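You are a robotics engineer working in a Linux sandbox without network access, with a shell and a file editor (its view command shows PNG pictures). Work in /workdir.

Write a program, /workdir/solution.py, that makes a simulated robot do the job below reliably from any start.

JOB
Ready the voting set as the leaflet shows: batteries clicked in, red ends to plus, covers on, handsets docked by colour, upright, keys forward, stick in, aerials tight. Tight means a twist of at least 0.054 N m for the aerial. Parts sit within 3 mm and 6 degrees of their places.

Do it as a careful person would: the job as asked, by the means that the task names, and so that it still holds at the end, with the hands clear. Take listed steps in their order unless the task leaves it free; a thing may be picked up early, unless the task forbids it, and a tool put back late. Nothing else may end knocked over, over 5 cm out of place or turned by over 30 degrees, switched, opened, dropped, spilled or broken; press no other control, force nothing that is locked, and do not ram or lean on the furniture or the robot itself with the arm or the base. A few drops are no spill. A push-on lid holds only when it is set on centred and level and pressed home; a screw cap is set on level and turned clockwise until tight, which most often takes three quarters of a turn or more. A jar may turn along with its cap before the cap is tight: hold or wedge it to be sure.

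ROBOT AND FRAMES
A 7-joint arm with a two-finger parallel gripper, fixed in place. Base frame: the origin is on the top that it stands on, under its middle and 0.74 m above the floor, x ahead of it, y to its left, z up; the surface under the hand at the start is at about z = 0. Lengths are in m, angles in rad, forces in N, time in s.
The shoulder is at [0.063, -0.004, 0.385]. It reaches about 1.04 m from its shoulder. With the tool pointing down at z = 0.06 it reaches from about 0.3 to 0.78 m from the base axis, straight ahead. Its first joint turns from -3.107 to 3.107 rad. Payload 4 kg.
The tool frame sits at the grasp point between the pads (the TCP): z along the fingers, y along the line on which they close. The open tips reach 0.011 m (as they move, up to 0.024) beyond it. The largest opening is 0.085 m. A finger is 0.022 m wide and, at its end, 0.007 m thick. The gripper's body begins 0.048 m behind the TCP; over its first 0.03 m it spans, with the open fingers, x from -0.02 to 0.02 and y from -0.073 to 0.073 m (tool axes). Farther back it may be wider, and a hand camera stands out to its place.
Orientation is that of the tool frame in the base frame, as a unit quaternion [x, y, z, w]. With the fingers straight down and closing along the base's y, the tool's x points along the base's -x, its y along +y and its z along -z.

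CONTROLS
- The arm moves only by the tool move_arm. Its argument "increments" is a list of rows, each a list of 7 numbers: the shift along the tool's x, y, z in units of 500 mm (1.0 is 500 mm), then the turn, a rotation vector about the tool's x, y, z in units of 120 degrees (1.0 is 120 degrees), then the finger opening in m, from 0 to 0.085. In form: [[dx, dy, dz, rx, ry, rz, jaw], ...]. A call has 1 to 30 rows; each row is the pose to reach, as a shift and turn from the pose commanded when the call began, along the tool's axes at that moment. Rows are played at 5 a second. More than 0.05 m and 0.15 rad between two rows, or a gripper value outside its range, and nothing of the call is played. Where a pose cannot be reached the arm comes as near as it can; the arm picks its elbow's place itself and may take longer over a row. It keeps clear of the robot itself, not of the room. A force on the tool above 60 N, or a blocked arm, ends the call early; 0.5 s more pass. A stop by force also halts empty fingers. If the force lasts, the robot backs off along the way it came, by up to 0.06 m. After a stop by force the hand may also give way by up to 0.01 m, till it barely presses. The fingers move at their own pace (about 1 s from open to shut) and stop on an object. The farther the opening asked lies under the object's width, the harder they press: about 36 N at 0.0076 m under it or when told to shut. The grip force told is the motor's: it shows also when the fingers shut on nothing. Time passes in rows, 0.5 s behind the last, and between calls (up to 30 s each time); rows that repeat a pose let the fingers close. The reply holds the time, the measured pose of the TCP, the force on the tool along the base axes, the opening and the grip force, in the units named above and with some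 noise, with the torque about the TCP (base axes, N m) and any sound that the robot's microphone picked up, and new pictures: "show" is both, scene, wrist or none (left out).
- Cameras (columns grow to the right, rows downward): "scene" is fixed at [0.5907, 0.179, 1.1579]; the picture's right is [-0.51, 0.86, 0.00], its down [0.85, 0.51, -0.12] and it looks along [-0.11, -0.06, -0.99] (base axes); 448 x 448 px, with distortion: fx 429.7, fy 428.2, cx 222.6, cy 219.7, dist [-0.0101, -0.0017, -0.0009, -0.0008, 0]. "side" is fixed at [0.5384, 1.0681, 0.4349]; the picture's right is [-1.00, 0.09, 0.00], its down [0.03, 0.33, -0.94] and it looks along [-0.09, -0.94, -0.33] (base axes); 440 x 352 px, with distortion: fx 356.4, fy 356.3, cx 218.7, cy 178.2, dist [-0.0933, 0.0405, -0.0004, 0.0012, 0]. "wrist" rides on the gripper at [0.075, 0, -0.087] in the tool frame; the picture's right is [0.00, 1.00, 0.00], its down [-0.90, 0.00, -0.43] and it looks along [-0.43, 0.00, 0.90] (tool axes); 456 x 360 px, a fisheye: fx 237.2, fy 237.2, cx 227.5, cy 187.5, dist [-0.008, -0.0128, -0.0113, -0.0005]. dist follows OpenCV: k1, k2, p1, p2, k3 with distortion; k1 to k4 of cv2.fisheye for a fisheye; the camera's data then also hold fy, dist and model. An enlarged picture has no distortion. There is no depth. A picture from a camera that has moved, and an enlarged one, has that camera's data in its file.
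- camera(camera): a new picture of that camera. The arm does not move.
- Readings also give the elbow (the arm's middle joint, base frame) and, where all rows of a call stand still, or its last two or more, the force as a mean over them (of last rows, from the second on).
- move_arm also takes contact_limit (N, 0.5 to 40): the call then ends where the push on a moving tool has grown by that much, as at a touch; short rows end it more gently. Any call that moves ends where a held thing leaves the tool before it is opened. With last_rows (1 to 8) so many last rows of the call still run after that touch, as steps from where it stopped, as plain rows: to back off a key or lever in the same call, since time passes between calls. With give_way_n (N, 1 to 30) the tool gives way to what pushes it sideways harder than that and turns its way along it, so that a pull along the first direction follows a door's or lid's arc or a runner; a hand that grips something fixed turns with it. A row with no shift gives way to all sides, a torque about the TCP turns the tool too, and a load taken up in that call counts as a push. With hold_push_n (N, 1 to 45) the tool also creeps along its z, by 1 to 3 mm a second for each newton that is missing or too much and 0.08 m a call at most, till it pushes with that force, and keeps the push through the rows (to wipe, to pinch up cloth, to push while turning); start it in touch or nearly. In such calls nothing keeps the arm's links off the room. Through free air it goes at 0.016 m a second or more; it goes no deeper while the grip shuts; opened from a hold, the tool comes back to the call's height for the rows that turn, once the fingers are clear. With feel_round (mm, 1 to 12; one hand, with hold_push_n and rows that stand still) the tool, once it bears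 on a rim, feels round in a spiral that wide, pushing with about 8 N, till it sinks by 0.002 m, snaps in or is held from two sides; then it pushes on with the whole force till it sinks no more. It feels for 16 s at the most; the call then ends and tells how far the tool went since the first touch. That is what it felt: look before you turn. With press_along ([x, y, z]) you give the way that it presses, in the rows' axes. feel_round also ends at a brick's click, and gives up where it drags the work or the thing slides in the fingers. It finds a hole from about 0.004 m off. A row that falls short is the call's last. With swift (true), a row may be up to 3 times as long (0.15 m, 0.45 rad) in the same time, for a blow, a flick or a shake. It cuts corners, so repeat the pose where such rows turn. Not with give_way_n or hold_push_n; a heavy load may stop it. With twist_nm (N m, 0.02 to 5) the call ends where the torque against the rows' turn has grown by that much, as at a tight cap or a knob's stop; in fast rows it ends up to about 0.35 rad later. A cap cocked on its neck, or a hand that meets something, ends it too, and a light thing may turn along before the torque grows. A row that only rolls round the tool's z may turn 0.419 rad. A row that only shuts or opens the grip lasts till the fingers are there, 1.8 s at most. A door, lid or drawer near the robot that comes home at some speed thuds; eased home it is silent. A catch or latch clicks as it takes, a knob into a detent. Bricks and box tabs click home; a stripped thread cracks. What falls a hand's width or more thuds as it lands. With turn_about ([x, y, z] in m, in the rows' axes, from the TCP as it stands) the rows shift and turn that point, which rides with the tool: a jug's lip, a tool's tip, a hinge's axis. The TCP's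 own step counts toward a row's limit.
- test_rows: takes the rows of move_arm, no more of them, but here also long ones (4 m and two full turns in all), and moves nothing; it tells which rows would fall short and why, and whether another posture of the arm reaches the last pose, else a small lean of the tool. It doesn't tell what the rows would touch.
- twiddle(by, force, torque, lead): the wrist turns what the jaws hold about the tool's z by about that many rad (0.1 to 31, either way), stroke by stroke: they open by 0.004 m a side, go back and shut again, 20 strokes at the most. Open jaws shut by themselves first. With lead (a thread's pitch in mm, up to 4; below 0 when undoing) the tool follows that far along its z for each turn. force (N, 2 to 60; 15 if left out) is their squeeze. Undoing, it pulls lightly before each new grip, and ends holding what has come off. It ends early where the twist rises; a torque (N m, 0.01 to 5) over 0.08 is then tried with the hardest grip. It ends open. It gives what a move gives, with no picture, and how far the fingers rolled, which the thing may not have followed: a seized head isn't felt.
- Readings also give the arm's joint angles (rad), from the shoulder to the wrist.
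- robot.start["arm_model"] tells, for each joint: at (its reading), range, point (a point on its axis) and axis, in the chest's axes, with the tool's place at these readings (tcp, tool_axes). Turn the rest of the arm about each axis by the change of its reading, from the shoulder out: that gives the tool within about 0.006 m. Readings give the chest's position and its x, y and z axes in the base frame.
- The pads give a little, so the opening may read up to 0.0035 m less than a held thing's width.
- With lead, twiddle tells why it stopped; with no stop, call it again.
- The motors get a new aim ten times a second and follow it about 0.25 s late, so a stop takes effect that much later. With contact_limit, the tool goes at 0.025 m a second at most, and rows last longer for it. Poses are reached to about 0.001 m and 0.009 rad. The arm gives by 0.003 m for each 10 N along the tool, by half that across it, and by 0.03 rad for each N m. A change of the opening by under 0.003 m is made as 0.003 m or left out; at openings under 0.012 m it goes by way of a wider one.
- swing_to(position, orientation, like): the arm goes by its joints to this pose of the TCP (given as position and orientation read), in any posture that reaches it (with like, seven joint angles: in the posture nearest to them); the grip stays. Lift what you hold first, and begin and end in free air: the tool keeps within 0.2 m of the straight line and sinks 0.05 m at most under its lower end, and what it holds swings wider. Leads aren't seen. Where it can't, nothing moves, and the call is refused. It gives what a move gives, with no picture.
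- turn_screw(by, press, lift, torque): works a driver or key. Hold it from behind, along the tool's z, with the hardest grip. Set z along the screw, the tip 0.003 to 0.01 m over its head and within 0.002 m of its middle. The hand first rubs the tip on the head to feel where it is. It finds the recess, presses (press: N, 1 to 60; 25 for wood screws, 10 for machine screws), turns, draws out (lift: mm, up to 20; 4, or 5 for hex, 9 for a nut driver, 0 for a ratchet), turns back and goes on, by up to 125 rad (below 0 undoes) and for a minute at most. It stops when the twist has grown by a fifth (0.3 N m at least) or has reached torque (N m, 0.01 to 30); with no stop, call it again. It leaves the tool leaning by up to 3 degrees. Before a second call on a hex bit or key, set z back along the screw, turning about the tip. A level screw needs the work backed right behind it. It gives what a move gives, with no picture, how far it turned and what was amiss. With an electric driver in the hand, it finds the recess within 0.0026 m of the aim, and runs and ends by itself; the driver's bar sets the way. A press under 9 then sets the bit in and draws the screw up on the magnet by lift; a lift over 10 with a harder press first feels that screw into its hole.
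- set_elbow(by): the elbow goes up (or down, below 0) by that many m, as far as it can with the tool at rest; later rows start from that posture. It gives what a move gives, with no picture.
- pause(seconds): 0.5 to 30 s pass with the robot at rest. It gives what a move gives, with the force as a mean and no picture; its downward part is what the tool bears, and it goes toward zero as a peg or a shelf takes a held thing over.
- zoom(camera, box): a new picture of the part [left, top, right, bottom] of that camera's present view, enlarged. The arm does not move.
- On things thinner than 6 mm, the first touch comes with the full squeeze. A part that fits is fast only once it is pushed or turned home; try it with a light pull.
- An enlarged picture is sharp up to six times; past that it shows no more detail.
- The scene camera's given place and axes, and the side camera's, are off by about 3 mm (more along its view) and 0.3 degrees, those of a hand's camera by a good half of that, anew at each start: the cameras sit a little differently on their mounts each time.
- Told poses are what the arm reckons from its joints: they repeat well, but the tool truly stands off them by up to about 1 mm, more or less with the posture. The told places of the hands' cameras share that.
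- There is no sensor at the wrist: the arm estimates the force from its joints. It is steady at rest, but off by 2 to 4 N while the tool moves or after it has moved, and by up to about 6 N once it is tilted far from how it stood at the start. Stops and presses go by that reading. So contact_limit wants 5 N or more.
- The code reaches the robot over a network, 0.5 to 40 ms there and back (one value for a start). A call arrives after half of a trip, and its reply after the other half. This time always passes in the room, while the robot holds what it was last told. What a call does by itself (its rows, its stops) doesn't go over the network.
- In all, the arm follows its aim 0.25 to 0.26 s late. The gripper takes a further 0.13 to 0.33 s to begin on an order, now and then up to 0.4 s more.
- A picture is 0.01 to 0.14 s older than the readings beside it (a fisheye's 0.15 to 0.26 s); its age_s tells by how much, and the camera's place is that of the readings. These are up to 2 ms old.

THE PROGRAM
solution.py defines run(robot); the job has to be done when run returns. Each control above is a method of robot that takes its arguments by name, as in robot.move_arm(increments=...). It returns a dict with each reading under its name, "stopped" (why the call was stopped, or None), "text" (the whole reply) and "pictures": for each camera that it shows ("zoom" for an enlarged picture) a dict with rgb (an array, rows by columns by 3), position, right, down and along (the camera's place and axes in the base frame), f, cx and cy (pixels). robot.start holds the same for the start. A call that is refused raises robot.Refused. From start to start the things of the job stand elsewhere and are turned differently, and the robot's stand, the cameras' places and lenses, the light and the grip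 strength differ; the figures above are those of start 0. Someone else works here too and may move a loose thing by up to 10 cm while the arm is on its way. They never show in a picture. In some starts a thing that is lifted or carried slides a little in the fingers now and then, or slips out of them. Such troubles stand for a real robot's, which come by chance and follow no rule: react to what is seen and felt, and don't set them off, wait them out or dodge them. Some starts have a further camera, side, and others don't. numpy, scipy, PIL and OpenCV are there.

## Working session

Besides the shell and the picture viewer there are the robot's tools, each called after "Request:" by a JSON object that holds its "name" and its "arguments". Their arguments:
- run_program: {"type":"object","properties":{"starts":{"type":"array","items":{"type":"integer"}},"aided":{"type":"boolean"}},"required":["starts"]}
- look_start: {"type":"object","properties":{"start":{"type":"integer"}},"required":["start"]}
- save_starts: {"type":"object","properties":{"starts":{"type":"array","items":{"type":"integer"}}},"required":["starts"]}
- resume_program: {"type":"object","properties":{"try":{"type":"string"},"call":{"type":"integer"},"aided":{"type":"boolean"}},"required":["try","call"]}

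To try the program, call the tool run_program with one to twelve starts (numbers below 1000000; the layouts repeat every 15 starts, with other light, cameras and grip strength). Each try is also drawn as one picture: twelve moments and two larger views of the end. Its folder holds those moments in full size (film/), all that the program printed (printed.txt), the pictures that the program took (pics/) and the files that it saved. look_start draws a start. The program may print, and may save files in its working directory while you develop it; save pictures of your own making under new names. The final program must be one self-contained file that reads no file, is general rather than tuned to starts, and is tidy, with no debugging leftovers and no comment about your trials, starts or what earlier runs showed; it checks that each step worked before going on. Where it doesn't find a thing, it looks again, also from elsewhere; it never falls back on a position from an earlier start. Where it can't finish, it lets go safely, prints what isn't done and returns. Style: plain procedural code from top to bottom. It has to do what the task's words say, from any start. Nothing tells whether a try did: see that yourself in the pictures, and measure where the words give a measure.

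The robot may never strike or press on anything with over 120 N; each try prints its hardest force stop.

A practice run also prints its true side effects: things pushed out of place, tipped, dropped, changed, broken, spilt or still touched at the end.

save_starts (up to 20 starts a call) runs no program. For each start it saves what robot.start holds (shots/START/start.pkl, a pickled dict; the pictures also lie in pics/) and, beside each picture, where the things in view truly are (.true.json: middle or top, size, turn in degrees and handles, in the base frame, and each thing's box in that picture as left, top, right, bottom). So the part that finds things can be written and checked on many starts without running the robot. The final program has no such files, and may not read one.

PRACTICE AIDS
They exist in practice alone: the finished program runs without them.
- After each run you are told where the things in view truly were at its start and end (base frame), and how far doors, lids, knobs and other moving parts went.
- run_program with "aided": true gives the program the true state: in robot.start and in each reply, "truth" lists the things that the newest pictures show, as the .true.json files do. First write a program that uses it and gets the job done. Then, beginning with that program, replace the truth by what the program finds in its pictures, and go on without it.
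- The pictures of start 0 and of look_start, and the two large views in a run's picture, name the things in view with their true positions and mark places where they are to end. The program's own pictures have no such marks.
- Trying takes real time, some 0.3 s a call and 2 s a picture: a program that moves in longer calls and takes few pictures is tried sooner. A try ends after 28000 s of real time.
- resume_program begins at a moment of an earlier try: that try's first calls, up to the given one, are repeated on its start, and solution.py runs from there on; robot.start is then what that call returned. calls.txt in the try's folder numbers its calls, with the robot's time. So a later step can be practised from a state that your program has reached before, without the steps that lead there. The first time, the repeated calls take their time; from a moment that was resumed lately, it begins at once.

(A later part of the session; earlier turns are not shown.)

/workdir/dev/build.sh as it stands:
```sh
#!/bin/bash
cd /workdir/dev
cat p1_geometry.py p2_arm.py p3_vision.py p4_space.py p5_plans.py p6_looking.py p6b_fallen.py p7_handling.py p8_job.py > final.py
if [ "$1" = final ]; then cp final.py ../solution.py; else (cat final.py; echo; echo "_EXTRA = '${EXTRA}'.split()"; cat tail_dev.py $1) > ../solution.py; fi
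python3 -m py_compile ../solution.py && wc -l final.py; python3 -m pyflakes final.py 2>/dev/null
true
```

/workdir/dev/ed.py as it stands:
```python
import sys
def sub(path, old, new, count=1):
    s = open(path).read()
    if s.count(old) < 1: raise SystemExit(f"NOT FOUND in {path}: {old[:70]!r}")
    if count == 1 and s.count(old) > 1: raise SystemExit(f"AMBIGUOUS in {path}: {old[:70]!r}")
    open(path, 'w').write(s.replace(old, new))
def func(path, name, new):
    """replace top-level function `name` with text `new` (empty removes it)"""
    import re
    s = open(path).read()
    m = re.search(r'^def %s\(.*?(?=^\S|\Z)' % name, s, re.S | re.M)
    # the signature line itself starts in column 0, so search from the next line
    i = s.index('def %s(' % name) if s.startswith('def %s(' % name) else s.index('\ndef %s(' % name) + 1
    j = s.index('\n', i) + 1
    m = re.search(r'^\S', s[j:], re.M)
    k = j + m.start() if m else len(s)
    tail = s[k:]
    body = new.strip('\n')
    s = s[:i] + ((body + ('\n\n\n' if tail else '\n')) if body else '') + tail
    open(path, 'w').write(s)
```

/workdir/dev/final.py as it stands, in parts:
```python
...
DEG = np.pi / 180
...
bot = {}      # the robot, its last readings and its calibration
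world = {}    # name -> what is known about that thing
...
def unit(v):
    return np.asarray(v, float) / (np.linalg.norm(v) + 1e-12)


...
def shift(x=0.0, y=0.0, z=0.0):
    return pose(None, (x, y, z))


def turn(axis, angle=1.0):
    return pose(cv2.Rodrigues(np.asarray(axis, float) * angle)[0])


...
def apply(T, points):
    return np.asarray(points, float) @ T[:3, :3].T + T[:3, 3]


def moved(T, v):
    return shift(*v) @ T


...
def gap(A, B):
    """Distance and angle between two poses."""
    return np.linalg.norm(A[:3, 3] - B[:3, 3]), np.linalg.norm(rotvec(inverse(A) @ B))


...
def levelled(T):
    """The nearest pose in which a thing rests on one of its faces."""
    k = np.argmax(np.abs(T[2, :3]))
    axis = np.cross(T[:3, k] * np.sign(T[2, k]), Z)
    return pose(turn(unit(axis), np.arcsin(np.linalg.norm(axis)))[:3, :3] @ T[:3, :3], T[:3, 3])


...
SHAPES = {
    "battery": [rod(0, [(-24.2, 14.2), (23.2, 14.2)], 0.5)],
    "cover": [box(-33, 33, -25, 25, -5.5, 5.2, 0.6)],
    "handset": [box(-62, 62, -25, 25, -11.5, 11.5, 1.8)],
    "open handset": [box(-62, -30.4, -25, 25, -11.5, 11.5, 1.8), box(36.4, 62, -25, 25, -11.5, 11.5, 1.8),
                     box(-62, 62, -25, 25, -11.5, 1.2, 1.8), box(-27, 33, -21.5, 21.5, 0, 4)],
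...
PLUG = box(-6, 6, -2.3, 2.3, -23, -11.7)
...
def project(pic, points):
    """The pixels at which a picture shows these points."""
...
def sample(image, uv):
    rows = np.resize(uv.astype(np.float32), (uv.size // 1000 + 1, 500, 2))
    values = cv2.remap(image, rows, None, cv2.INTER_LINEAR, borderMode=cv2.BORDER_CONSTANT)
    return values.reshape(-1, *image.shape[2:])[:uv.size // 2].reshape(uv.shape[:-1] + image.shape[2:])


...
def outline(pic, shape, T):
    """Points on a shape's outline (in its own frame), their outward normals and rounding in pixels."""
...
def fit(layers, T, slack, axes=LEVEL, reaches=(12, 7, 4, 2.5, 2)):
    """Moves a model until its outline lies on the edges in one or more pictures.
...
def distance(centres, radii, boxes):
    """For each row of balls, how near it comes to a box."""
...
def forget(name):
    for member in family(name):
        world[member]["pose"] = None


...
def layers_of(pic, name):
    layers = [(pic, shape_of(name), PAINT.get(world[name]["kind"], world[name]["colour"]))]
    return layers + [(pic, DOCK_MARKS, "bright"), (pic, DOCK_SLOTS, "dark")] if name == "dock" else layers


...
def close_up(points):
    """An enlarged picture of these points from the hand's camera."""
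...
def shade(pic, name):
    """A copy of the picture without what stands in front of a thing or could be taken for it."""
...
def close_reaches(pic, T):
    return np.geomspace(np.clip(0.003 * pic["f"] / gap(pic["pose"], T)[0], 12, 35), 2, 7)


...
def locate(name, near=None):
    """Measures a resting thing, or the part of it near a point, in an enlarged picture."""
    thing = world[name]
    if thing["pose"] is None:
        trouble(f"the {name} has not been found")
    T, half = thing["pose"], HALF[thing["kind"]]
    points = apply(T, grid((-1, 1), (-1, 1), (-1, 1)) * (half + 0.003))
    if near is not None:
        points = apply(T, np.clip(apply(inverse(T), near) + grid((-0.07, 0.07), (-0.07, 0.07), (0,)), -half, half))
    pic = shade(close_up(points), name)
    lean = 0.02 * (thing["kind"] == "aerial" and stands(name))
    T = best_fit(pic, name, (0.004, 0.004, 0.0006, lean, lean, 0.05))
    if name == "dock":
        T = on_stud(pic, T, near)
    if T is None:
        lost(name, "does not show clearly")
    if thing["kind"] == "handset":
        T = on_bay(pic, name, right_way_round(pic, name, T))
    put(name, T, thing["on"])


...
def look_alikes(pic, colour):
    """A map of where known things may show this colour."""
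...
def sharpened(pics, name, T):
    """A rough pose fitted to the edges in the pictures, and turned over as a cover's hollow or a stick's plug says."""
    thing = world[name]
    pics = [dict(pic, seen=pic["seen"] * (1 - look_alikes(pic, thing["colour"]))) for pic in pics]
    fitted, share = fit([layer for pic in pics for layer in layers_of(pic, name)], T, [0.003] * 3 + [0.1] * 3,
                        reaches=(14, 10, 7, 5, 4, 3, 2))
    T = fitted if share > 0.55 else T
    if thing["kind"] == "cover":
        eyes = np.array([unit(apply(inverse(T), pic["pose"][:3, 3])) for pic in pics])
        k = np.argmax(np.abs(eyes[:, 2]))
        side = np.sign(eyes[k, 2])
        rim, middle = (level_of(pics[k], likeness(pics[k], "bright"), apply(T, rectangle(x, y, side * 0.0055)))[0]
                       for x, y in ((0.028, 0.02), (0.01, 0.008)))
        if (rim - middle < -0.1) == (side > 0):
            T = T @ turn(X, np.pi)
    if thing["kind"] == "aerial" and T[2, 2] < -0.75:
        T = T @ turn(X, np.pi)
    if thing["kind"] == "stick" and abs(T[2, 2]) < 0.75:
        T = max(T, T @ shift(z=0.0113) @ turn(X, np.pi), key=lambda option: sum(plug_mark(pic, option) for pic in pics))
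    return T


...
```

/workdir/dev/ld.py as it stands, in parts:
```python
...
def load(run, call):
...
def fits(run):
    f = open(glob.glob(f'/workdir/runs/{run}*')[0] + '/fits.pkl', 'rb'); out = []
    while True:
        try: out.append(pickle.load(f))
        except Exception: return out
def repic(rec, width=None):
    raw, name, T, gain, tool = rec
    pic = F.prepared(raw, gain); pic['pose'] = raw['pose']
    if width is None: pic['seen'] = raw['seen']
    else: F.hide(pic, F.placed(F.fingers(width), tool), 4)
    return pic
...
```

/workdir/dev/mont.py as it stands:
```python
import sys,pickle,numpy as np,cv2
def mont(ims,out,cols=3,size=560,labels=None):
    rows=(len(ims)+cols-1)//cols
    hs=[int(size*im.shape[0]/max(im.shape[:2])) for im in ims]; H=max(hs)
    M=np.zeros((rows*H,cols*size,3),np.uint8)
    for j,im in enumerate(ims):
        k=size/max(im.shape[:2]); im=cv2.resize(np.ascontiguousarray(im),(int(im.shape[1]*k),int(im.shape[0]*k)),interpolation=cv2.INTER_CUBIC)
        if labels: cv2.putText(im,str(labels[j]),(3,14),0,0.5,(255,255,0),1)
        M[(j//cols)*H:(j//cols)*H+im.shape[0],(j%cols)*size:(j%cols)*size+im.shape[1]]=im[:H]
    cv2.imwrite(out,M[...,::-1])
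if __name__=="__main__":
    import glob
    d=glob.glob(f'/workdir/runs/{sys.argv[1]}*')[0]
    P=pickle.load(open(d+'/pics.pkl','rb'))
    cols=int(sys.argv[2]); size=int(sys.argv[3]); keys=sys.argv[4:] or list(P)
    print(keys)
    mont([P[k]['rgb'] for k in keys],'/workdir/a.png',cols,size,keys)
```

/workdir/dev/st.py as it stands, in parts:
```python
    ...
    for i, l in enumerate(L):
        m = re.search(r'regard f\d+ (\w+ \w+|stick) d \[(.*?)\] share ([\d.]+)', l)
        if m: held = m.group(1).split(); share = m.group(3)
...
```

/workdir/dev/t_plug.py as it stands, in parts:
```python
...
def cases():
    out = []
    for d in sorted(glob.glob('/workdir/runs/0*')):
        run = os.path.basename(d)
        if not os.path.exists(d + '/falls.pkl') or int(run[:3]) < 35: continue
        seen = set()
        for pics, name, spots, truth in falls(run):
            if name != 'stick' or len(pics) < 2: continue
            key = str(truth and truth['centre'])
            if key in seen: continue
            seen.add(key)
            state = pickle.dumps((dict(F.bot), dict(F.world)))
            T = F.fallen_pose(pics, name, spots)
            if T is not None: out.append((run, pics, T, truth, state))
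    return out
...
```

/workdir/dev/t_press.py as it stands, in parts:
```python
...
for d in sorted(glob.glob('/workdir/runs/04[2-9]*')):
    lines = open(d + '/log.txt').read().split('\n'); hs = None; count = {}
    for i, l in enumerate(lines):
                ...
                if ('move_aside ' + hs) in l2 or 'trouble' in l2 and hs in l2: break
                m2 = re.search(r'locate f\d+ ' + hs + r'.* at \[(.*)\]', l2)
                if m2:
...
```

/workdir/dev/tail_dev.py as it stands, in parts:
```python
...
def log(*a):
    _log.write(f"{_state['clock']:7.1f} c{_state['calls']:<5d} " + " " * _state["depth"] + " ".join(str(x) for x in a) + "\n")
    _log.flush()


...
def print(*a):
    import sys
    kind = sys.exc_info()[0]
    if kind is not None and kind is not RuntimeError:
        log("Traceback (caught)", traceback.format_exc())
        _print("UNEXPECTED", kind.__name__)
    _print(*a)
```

```bash
cd /workdir/dev; cat > t_plug3.py <<'EOF'
from ld import *
from final import *
import glob
cs = pickle.load(open('stick_cases.pkl', 'rb'))

def plug_mark(pic, T):
    """How much of the outline of a stick's plug lies on edges, less how much does not, as far as it is in sight."""
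    spots, normal, _ = outline(pic, [PLUG], T)
    points, sight = apply(T, spots), pic["pose"][:3, 3] - T[:3, 3]
    rays = points[:, None] + np.linspace(0, 0.05, 26)[:, None] * unit(sight)
    free = distance(rays, 0.0005, [(T @ shift(z=0.00565), (0.00945, 0.00475, 0.01735))]) > 0
    steps = np.arange(-4, 5) * 0.0003 * pic["f"] / np.linalg.norm(sight)
    line = project(pic, points)[:, None] + steps[:, None] * normal[:, None]
    rgb = sample(np.log(pic["image"] + 10), line)
    contrast = np.linalg.norm(rgb[:, 2:] - rgb[:, :-2], axis=2).max(1)
    return np.mean((np.minimum(contrast / 0.16, 1) - 0.5) * free * sample(pic["seen"], line[:, 4]))

def both(pics, T):
    sight = sum(unit(pic["pose"][:3, 3] - T[:3, 3]) for pic in pics)
    twin = T @ shift(z=0.0113) @ turn(X, np.pi)
    twin = moved(twin, sight * (T - twin)[2, 3] / sight[2])
    out = []
    for start in (T, twin):
        O, share = fit([(pic, SHAPES["stick"] + [PLUG], "white") for pic in pics], start, (0.003, 0.003, 0.001, 0.03, 0.03, 0.1), reaches=close_reaches(pics[0], T))
        out.append((O, share, np.mean([plug_mark(pic, O) for pic in pics])))
    return out

if __name__ == '__main__':
  for i, (run, pics, T, truth, state) in enumerate(cs):
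    b, w = pickle.loads(state); F.bot.clear(); F.bot.update(b); F.world.clear(); F.world.update(w); forget('stick')
    pics = [dict(pic, seen=pic["seen"] * (1 - look_alikes(pic, "white"))) for pic in pics]
    layers = [layer for pic in pics for layer in layers_of(pic, 'stick')]
    fitted, share = fit(layers, T, [0.003] * 3 + [0.1] * 3, reaches=(14, 10, 7, 5, 4, 3, 2))
    T = fitted if share > 0.55 and abs(T[2, 2]) < 0.75 else T
    res = []
    for O, sh, mark in both(pics, T):
        e = np.linalg.norm(O[:3, 3] - truth['centre']) * 1000 + (100 * (abs(np.arccos(O[2,2]) / DEG - truth['tilt']) > 60))
        res.append((e, 'share %.2f mark %5.2f' % (sh, mark), sh, mark))
    res.sort()
    print(i, run[-10:], 'tilt', truth['tilt'], 'RIGHT %.1f %s' % res[0][:2], '  WRONG %5.1f %s' % res[1][:2], 'lead %.2f %.2f' % (res[0][2] - res[1][2], res[0][3] - res[1][3]))
EOF
python3 t_plug3.py
cat > t_plug4.py <<'EOF'
from t_plug3 import *
import os
for d in sorted(glob.glob('/workdir/runs/0*')):
    run = os.path.basename(d)
    if not os.path.exists(d + '/fits.pkl') or int(run[:3]) < 33: continue
    lines = [l for l in open(d + '/log.txt') if ' locate f' in l or ' regard f' in l or ' calibrate f' in l]
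    for rec, line in zip(fits(run), lines):
        if rec[1] != 'stick' or 'locate' not in line: continue
        pic = repic(rec); T = rec[2]
        (A, sa, ma), (B, sb, mb) = both([pic], T)
        print(run, line.split()[3], 'z %.0f up %.1f' % (T[2, 3] * 1000, T[2, 2]), 'own %.2f %5.2f  twin %.2f %5.2f' % (sa, ma, sb, mb), 'lead %.2f %.2f' % (sa - sb, ma - mb), '<<<' if sa - sb + 2 * (ma - mb) < 0.2 else '')
EOF
python3 t_plug4.py
```

```text
0 36_start11 tilt 90 RIGHT 0.8 share 0.63 mark  0.32   WRONG  10.1 share 0.52 mark -0.18 lead 0.11 0.50
1 36_start11 tilt 90 RIGHT 2.2 share 0.78 mark  0.24   WRONG  11.2 share 0.64 mark -0.25 lead 0.13 0.49
2 36_start11 tilt 90 RIGHT 2.8 share 0.75 mark  0.15   WRONG  11.7 share 0.62 mark -0.25 lead 0.13 0.40
3 36_start11 tilt 90 RIGHT 1.9 share 0.87 mark  0.24   WRONG   9.3 share 0.59 mark -0.20 lead 0.28 0.44
4 36_start11 tilt 90 RIGHT 0.6 share 0.79 mark  0.24   WRONG  11.0 share 0.62 mark -0.25 lead 0.16 0.50
5 43_start45 tilt 90 RIGHT 0.7 share 0.87 mark  0.30   WRONG   9.6 share 0.64 mark -0.23 lead 0.23 0.53
6 43_start47 tilt 90 RIGHT 1.7 share 0.70 mark  0.29   WRONG  10.5 share 0.63 mark -0.15 lead 0.07 0.44
7 43_start57 tilt 90 RIGHT 1.0 share 0.75 mark  0.16   WRONG  10.8 share 0.65 mark -0.22 lead 0.10 0.38
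8 43_start57 tilt 90 RIGHT 1.3 share 0.74 mark  0.30   WRONG  11.1 share 0.63 mark -0.21 lead 0.11 0.50
9 43_start57 tilt 90 RIGHT 1.4 share 0.80 mark  0.29   WRONG  10.0 share 0.70 mark -0.10 lead 0.10 0.39
10 44_start11 tilt 90 RIGHT 0.8 share 0.81 mark  0.26   WRONG  10.7 share 0.70 mark -0.01 lead 0.10 0.27
11 44_start11 tilt 90 RIGHT 1.0 share 0.51 mark  0.17   WRONG  10.9 share 0.44 mark -0.20 lead 0.06 0.38
12 44_start11 tilt 90 RIGHT 0.4 share 0.82 mark  0.30   WRONG  10.4 share 0.58 mark -0.22 lead 0.24 0.52
13 44_start19 tilt 90 RIGHT 1.4 share 0.83 mark  0.30   WRONG   9.3 share 0.63 mark -0.20 lead 0.20 0.50
14 44_start19 tilt 90 RIGHT 0.7 share 0.84 mark  0.29   WRONG  10.8 share 0.65 mark -0.18 lead 0.19 0.46
15 44_start46 tilt 90 RIGHT 0.9 share 0.86 mark  0.33   WRONG  10.3 share 0.68 mark -0.13 lead 0.19 0.46
16 44_start46 tilt 90 RIGHT 1.1 share 0.90 mark  0.32   WRONG  10.8 share 0.66 mark -0.15 lead 0.24 0.47
17 44_start49 tilt 90 RIGHT 1.4 share 0.86 mark  0.27   WRONG   9.9 share 0.64 mark -0.18 lead 0.22 0.46
18 44_start49 tilt 90 RIGHT 1.3 share 0.84 mark  0.31   WRONG  10.9 share 0.65 mark -0.18 lead 0.19 0.49
19 44_start57 tilt 1 RIGHT 0.6 share 0.84 mark  0.08   WRONG 103.2 share 0.47 mark  0.04 lead 0.37 0.04
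20 44_start57 tilt 90 RIGHT 2.4 share 0.77 mark  0.13   WRONG  10.5 share 0.68 mark -0.11 lead 0.08 0.24
21 44_start57 tilt 179 RIGHT 0.5 share 0.75 mark  0.29   WRONG 102.7 share 0.48 mark  0.01 lead 0.27 0.29
22 44_start57 tilt 180 RIGHT 1.3 share 0.64 mark  0.23   WRONG 103.1 share 0.67 mark  0.07 lead -0.03 0.16
23 44_start57 tilt 177 RIGHT 1.7 share 0.68 mark  0.24   WRONG 103.6 share 0.45 mark  0.01 lead 0.23 0.22
24 44_start57 tilt 180 RIGHT 3.9 share 0.74 mark  0.28   WRONG 107.0 share 0.75 mark  0.00 lead -0.00 0.28
25 44_start57 tilt 180 RIGHT 1.3 share 0.45 mark  0.05   WRONG 101.2 share 0.33 mark -0.02 lead 0.12 0.06
26 44_start57 tilt 180 RIGHT 0.8 share 0.78 mark  0.21   WRONG 100.6 share 0.38 mark  0.03 lead 0.40 0.18
033_start10 f073 z 35 up 1.0 own 0.80  0.12  twin 0.55  0.01 lead 0.25 0.12 
033_start10 f074 z 35 up 1.0 own 0.47  0.07  twin 0.28 -0.28 lead 0.20 0.35 
033_start5 f060 z 35 up 1.0 own 0.66  0.00  twin 0.63  0.06 lead 0.03 -0.06 <<<
033_start5 f062 z 23 up 1.0 own 0.86  0.14  twin 0.56 -0.02 lead 0.30 0.16 
033_start7 f070 z 35 up 1.0 own 0.71  0.10  twin 0.43 -0.19 lead 0.28 0.29 
035_start11 f057 z 35 up 1.0 own 0.82  0.13  twin 0.37 -0.22 lead 0.45 0.35 
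035_start11 f058 z 35 up 1.0 own 0.49  0.07  twin 0.25 -0.21 lead 0.23 0.29 
035_start12 f082 z 35 up 1.0 own 0.82  0.14  twin 0.45  0.22 lead 0.38 -0.08 
035_start12 f083 z 35 up 1.0 own 0.54  0.06  twin 0.52  0.12 lead 0.02 -0.06 <<<
035_start12 f085 z 23 up 1.0 own 0.74  0.13  twin 0.54  0.03 lead 0.19 0.10 
035_start14 f064 z 35 up 1.0 own 0.68  0.07  twin 0.52  0.04 lead 0.16 0.04 
035_start14 f065 z 35 up 1.0 own 0.59  0.21  twin 0.34 -0.09 lead 0.25 0.30 
035_start4 f059 z 35 up 1.0 own 0.72  0.00  twin 0.87  0.14 lead -0.14 -0.14 <<<
035_start4 f061 z 23 up 1.0 own 0.85  0.13  twin 0.51  0.02 lead 0.34 0.11 
036_start11 f001 z 35 up 1.0 own 0.82  0.14  twin 0.38 -0.21 lead 0.43 0.35 
036_start11 f002 z 35 up 1.0 own 0.49  0.07  twin 0.22 -0.21 lead 0.28 0.28 
036_start11 f009 z 5 up -0.0 own 0.87  0.14  twin 0.60 -0.13 lead 0.27 0.26 
036_start11 f013 z 5 up 0.0 own 0.83  0.19  twin 0.58 -0.24 lead 0.25 0.44 
036_start11 f014 z 5 up 0.0 own 0.87  0.13  twin 0.61 -0.23 lead 0.26 0.36 
036_start11 f016 z 23 up 1.0 own 0.21  0.00  twin 0.14  0.05 lead 0.07 -0.05 <<<
036_start11 f020 z 5 up 0.0 own 0.60  0.32  twin 0.55 -0.20 lead 0.05 0.52 
036_start11 f022 z 5 up -0.0 own 0.81  0.27  twin 0.47 -0.22 lead 0.35 0.49 
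036_start11 f024 z 23 up 1.0 own 0.35  0.09  twin 0.46  0.19 lead -0.11 -0.10 <<<
036_start11 f028 z 5 up 0.0 own 0.69  0.30  twin 0.47 -0.22 lead 0.22 0.53 
036_start11 f030 z 5 up -0.0 own 0.85  0.27  twin 0.47 -0.24 lead 0.38 0.51 
036_start11 f032 z 23 up 1.0 own 0.80  0.11  twin 0.56 -0.03 lead 0.24 0.15 
039_start13 f116 z 35 up 1.0 own 0.57  0.17  twin 0.10 -0.13 lead 0.47 0.30 
039_start6 f086 z 35 up 1.0 own 0.65  0.12  twin 0.25 -0.27 lead 0.39 0.38 
039_start8 f085 z 35 up 1.0 own 0.38  0.16  twin 0.40 -0.23 lead -0.02 0.39 
039_start8 f086 z 35 up 1.0 own 0.89  0.00  twin 0.76  0.13 lead 0.13 -0.13 <<<
039_start9 f106 z 35 up 1.0 own 0.87  0.14  twin 0.50 -0.23 lead 0.37 0.37 
039_start9 f107 z 34 up 1.0 own 0.50  0.02  twin 0.50 -0.23 lead 0.00 0.25 
041_start13 f052 z 35 up 1.0 own 0.61  0.09  twin 0.34 -0.20 lead 0.27 0.29 
042_start32 f065 z 35 up 1.0 own 0.85  0.13  twin 0.44  0.23 lead 0.40 -0.10 
042_start32 f066 z 35 up 1.0 own 0.36  0.10  twin 0.29 -0.13 lead 0.07 0.23 
042_start33 f066 z 35 up 1.0 own 0.34  0.16  twin 0.37 -0.14 lead -0.03 0.30 
042_start36 f139 z 35 up 1.0 own 0.58  0.03  twin 0.37 -0.24 lead 0.22 0.27 
042_start38 f063 z 35 up 1.0 own 0.67  0.15  twin 0.43  0.20 lead 0.24 -0.05 <<<
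042_start38 f064 z 35 up 1.0 own 0.91  0.00  twin 0.75  0.10 lead 0.16 -0.10 <<<
042_start39 f061 z 35 up 1.0 own 0.82  0.15  twin 0.40 -0.12 lead 0.42 0.27 
042_start39 f062 z 35 up 1.0 own 0.53  0.13  twin 0.34 -0.15 lead 0.18 0.29 
042_start43 f081 z 35 up 1.0 own 0.65  0.14  twin 0.10 -0.10 lead 0.55 0.23 
043_start45 f091 z 35 up 1.0 own 0.65  0.06  twin 0.35 -0.24 lead 0.30 0.30 
043_start45 f095 z 5 up -0.0 own 0.83  0.27  twin 0.54 -0.11 lead 0.29 0.38 
043_start46 f133 z 35 up 1.0 own 0.86  0.14  twin 0.39 -0.12 lead 0.48 0.26 
043_start46 f134 z 35 up 1.0 own 0.50  0.20  twin 0.33 -0.10 lead 0.17 0.30 
043_start47 f096 z 35 up 1.0 own 0.68  0.05  twin 0.47  0.01 lead 0.21 0.05 
043_start47 f097 z 35 up 1.0 own 0.40  0.14  twin 0.32 -0.13 lead 0.08 0.27 
043_start47 f101 z 5 up 0.0 own 0.85  0.14  twin 0.59 -0.04 lead 0.26 0.19 
043_start48 f081 z 35 up 1.0 own 0.72  0.08  twin 0.34 -0.21 lead 0.38 0.30 
043_start52 f089 z 35 up 1.0 own 0.65  0.08  twin 0.10 -0.11 lead 0.55 0.19 
043_start52 f090 z 35 up 1.0 own 0.62  0.10  twin 0.40 -0.16 lead 0.23 0.27 
043_start52 f092 z 23 up 1.0 own 0.80  0.12  twin 0.49  0.01 lead 0.30 0.11 
043_start55 f083 z 35 up 1.0 own 0.83  0.13  twin 0.44  0.21 lead 0.39 -0.08 
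043_start55 f084 z 35 up 1.0 own 0.89  0.00  twin 0.76  0.06 lead 0.14 -0.06 <<<
043_start57 f076 z 35 up 1.0 own 0.82  0.14  twin 0.37 -0.21 lead 0.45 0.35 
043_start57 f077 z 35 up 1.0 own 0.50  0.05  twin 0.32 -0.18 lead 0.18 0.23 
044_start11 f085 z 35 up 1.0 own 0.81  0.14  twin 0.37 -0.22 lead 0.44 0.36 
044_start11 f086 z 35 up 1.0 own 0.50  0.06  twin 0.36 -0.24 lead 0.14 0.30 
044_start11 f090 z 10 up -0.0 own 0.08  0.05  twin 0.05 -0.06 lead 0.03 0.11 
044_start11 f097 z 5 up 0.0 own 0.89  0.17  twin 0.42  0.02 lead 0.47 0.15 
044_start11 f099 z 23 up 1.0 own 0.82  0.12  twin 0.63 -0.03 lead 0.19 0.15 
044_start14 f111 z 35 up 1.0 own 0.86  0.13  twin 0.49  0.04 lead 0.37 0.08 
044_start19 f084 z 35 up 1.0 own 0.63  0.00  twin 0.64  0.12 lead -0.01 -0.12 <<<
044_start19 f086 z 23 up 1.0 own 0.85  0.14  twin 0.58 -0.01 lead 0.27 0.14 
044_start19 f090 z 5 up 0.0 own 0.62  0.30  twin 0.48 -0.18 lead 0.14 0.48 
044_start19 f094 z 5 up 0.0 own 0.70  0.20  twin 0.60  0.00 lead 0.10 0.19 
044_start35 f079 z 35 up 1.0 own 0.62  0.00  twin 0.88  0.15 lead -0.26 -0.15 <<<
044_start35 f081 z 23 up 1.0 own 0.85  0.12  twin 0.61 -0.02 lead 0.24 0.15 
044_start46 f090 z 35 up 1.0 own 0.85  0.15  twin 0.40 -0.12 lead 0.45 0.27 
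044_start46 f091 z 35 up 1.0 own 0.59  0.20  twin 0.33 -0.08 lead 0.26 0.28 
044_start46 f095 z 5 up 0.0 own 0.81  0.28  twin 0.51 -0.03 lead 0.30 0.31 
044_start46 f099 z 5 up 0.0 own 0.79  0.25  twin 0.50 -0.01 lead 0.29 0.26 
044_start46 f101 z 5 up 0.0 own 0.84  0.14  twin 0.56  0.06 lead 0.28 0.09 
044_start46 f103 z 23 up 1.0 own 0.83  0.13  twin 0.53  0.02 lead 0.30 0.11 
044_start49 f078 z 35 up 1.0 own 0.66  0.00  twin 0.64  0.12 lead 0.02 -0.12 <<<
044_start49 f080 z 23 up 1.0 own 0.87  0.14  twin 0.41 -0.17 lead 0.46 0.31 
044_start49 f084 z 5 up -0.0 own 0.87  0.14  twin 0.60  0.06 lead 0.28 0.08 
044_start49 f088 z 5 up 0.0 own 0.59  0.31  twin 0.46 -0.16 lead 0.13 0.47 
044_start50 f080 z 35 up 1.0 own 0.40  0.00  twin 0.63  0.02 lead -0.23 -0.02 <<<
044_start50 f082 z 23 up 1.0 own 0.87  0.13  twin 0.61 -0.03 lead 0.25 0.16 
044_start57 f078 z 35 up 1.0 own 0.84  0.12  twin 0.44  0.16 lead 0.39 -0.04 
044_start57 f079 z 35 up 1.0 own 0.52  0.05  twin 0.34 -0.20 lead 0.18 0.25 
044_start57 f083 z 23 up 1.0 own 0.55  0.06  twin 0.52  0.07 lead 0.02 -0.01 <<<
044_start57 f087 z 9 up 0.0 own 0.51  0.05  twin 0.46  0.39 lead 0.05 -0.35 <<<
044_start57 f092 z 23 up 1.0 own 0.50  0.14  twin 0.90  0.35 lead -0.40 -0.21 <<<
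044_start57 f106 z 23 up 1.0 own 0.48  0.12  twin 0.81  0.34 lead -0.33 -0.22 <<<
044_start57 f110 z 23 up 1.0 own 0.47  0.12  twin 0.86  0.34 lead -0.39 -0.22 <<<
044_start57 f114 z 23 up 1.0 own 0.49  0.13  twin 0.83  0.34 lead -0.34 -0.21 <<<
044_start57 f129 z 23 up 1.0 own 0.49  0.12  twin 0.79  0.34 lead -0.30 -0.21 <<<
044_start57 f133 z 23 up 1.0 own 0.50  0.13  twin 0.82  0.34 lead -0.32 -0.21 <<<
```

```bash
cd /workdir/dev; cat > e.py <<'EOF'
from ed import *
func('p6b_fallen.py', 'plug_mark', '''def plug_mark(pic, T):
    """How much of the outline of a stick's plug lies on edges, less how much does not, as far as it is in sight."""
    spots, normal, _ = outline(pic, [PLUG], T)
    points, sight = apply(T, spots), pic["pose"][:3, 3] - T[:3, 3]
    rays = points[:, None] + np.linspace(0, 0.05, 26)[:, None] * unit(sight)
    free = distance(rays, 0.0005, [(T @ shift(z=0.00565), (0.00945, 0.00475, 0.01735))]) > 0
    steps = np.arange(-4, 5) * 0.0003 * pic["f"] / np.linalg.norm(sight)
    line = project(pic, points)[:, None] + steps[:, None] * normal[:, None]
    rgb = sample(np.log(pic["image"] + 10), line)
    contrast = np.linalg.norm(rgb[:, 2:] - rgb[:, :-2], axis=2).max(1)
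    return np.sum((np.minimum(contrast / 0.08, 2) - 1) * free * sample(pic["seen"], line[:, 4])) / max(len(free), 1)


def plug_end(pics, T, lean, lead=0.0):
    """A stick's pose fitted to the pictures, and turned end for end if they bear that out better by this lead."""
    twin, sight = T @ shift(z=0.0113) @ turn(X, np.pi), sum(unit(pic["pose"][:3, 3] - T[:3, 3]) for pic in pics)
    if abs(T[2, 2]) > 0.75:
        twin = moved(twin, sight * (T - twin)[2, 3] / sight[2])
    layers = [(pic, SHAPES["stick"] + [PLUG], "white") for pic in pics]
    options = [fit(layers, start, (0.003, 0.003, 0.001, lean, lean, 0.1), reaches=close_reaches(pics[0], T))
               for start in (T, twin)]
    own, other = (share + np.mean([plug_mark(pic, option) for pic in pics]) for option, share in options)
    return options[int(other > own + lead)][0]
''')
sub('p6b_fallen.py', '''    pics = [dict(pic, seen=pic["seen"] * (1 - look_alikes(pic, thing["colour"]))) for pic in pics]
    fitted, share''', '''    pics = [dict(pic, seen=pic["seen"] * (1 - look_alikes(pic, thing["colour"]))) for pic in pics]
    if name == "stick":
        return plug_end(pics, T, 0.1)
    fitted, share''')
sub('p6b_fallen.py', '''    if thing["kind"] == "stick" and abs(T[2, 2]) < 0.75:
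        T = max(T, T @ shift(z=0.0113) @ turn(X, np.pi), key=lambda option: sum(plug_mark(pic, option) for pic in pics))
''', '')
sub('p6_looking.py', '''    pic = shade(close_up(points), name)
    lean =''', '''    pic = shade(close_up(points), name)
    if name == "stick" and thing["on"] is None:
        thing["pose"] = plug_end([pic], T, 0, 0.45)
    lean =''')
EOF
python3 e.py; ./build.sh
cat > t_plug5.py <<'EOF'
from ld import *
from final import *
cs = pickle.load(open('stick_cases.pkl', 'rb'))
for i, (run, pics, T, truth, state) in enumerate(cs):
    b, w = pickle.loads(state); F.bot.clear(); F.bot.update(b); F.world.clear(); F.world.update(w); forget('stick')
    out = []
    for start in (T, T @ shift(z=0.0113) @ turn(X, np.pi) if abs(T[2, 2]) < 0.75 else T @ turn(X, np.pi)):
        O = sharpened(pics, 'stick', start)
        out.append('e %.1f tilt %3.0f off-level %2.0f' % (np.linalg.norm(O[:3, 3] - truth['centre']) * 1000, np.arccos(O[2, 2]) / DEG, gap(O, levelled(O))[1] / DEG))
    print(i, run[-10:], truth['tilt'], *out, sep=' | ')
EOF
python3 t_plug5.py
```

```text
2495 final.py
0 | 36_start11 | 90 | e 0.9 tilt  90 off-level 15 | e 0.9 tilt  90 off-level 15
1 | 36_start11 | 90 | e 0.4 tilt  89 off-level  4 | e 0.4 tilt  89 off-level  4
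2 | 36_start11 | 90 | e 0.9 tilt  86 off-level  9 | e 0.9 tilt  86 off-level  9
3 | 36_start11 | 90 | e 1.6 tilt  90 off-level  2 | e 1.6 tilt  90 off-level  2
4 | 36_start11 | 90 | e 1.2 tilt  94 off-level  4 | e 1.2 tilt  94 off-level  4
5 | 43_start45 | 90 | e 0.7 tilt  90 off-level  3 | e 0.7 tilt  90 off-level  3
6 | 43_start47 | 90 | e 1.6 tilt  90 off-level  1 | e 1.6 tilt  90 off-level  1
7 | 43_start57 | 90 | e 0.8 tilt  90 off-level  1 | e 0.8 tilt  90 off-level  1
8 | 43_start57 | 90 | e 1.2 tilt  91 off-level  1 | e 1.2 tilt  91 off-level  1
9 | 43_start57 | 90 | e 1.3 tilt  88 off-level  2 | e 1.3 tilt  88 off-level  2
10 | 44_start11 | 90 | e 0.8 tilt  90 off-level  1 | e 0.8 tilt  90 off-level  1
11 | 44_start11 | 90 | e 0.6 tilt  82 off-level 13 | e 0.6 tilt  82 off-level 13
12 | 44_start11 | 90 | e 0.4 tilt  89 off-level  5 | e 0.4 tilt  89 off-level  5
13 | 44_start19 | 90 | e 1.4 tilt  89 off-level  1 | e 1.4 tilt  89 off-level  1
14 | 44_start19 | 90 | e 0.6 tilt  89 off-level  1 | e 0.6 tilt  89 off-level  1
15 | 44_start46 | 90 | e 0.9 tilt  89 off-level  5 | e 0.9 tilt  89 off-level  5
16 | 44_start46 | 90 | e 1.1 tilt  89 off-level  7 | e 1.1 tilt  89 off-level  7
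17 | 44_start49 | 90 | e 0.9 tilt  89 off-level  1 | e 0.9 tilt  89 off-level  1
18 | 44_start49 | 90 | e 1.2 tilt  90 off-level  2 | e 1.2 tilt  90 off-level  2
19 | 44_start57 | 1 | e 0.6 tilt   1 off-level  1 | e 0.7 tilt   1 off-level  1
20 | 44_start57 | 90 | e 2.1 tilt  90 off-level  1 | e 2.1 tilt  90 off-level  1
21 | 44_start57 | 179 | e 0.8 tilt 179 off-level  1 | e 0.8 tilt 179 off-level  1
22 | 44_start57 | 180 | e 2.5 tilt 176 off-level  4 | e 2.5 tilt 176 off-level  4
23 | 44_start57 | 177 | e 1.7 tilt 179 off-level  1 | e 1.7 tilt 179 off-level  1
24 | 44_start57 | 180 | e 3.9 tilt 180 off-level  0 | e 3.9 tilt 180 off-level  0
25 | 44_start57 | 180 | e 1.5 tilt 165 off-level 15 | e 1.4 tilt 165 off-level 15
26 | 44_start57 | 180 | e 0.9 tilt 178 off-level  2 | e 0.9 tilt 178 off-level  2
```

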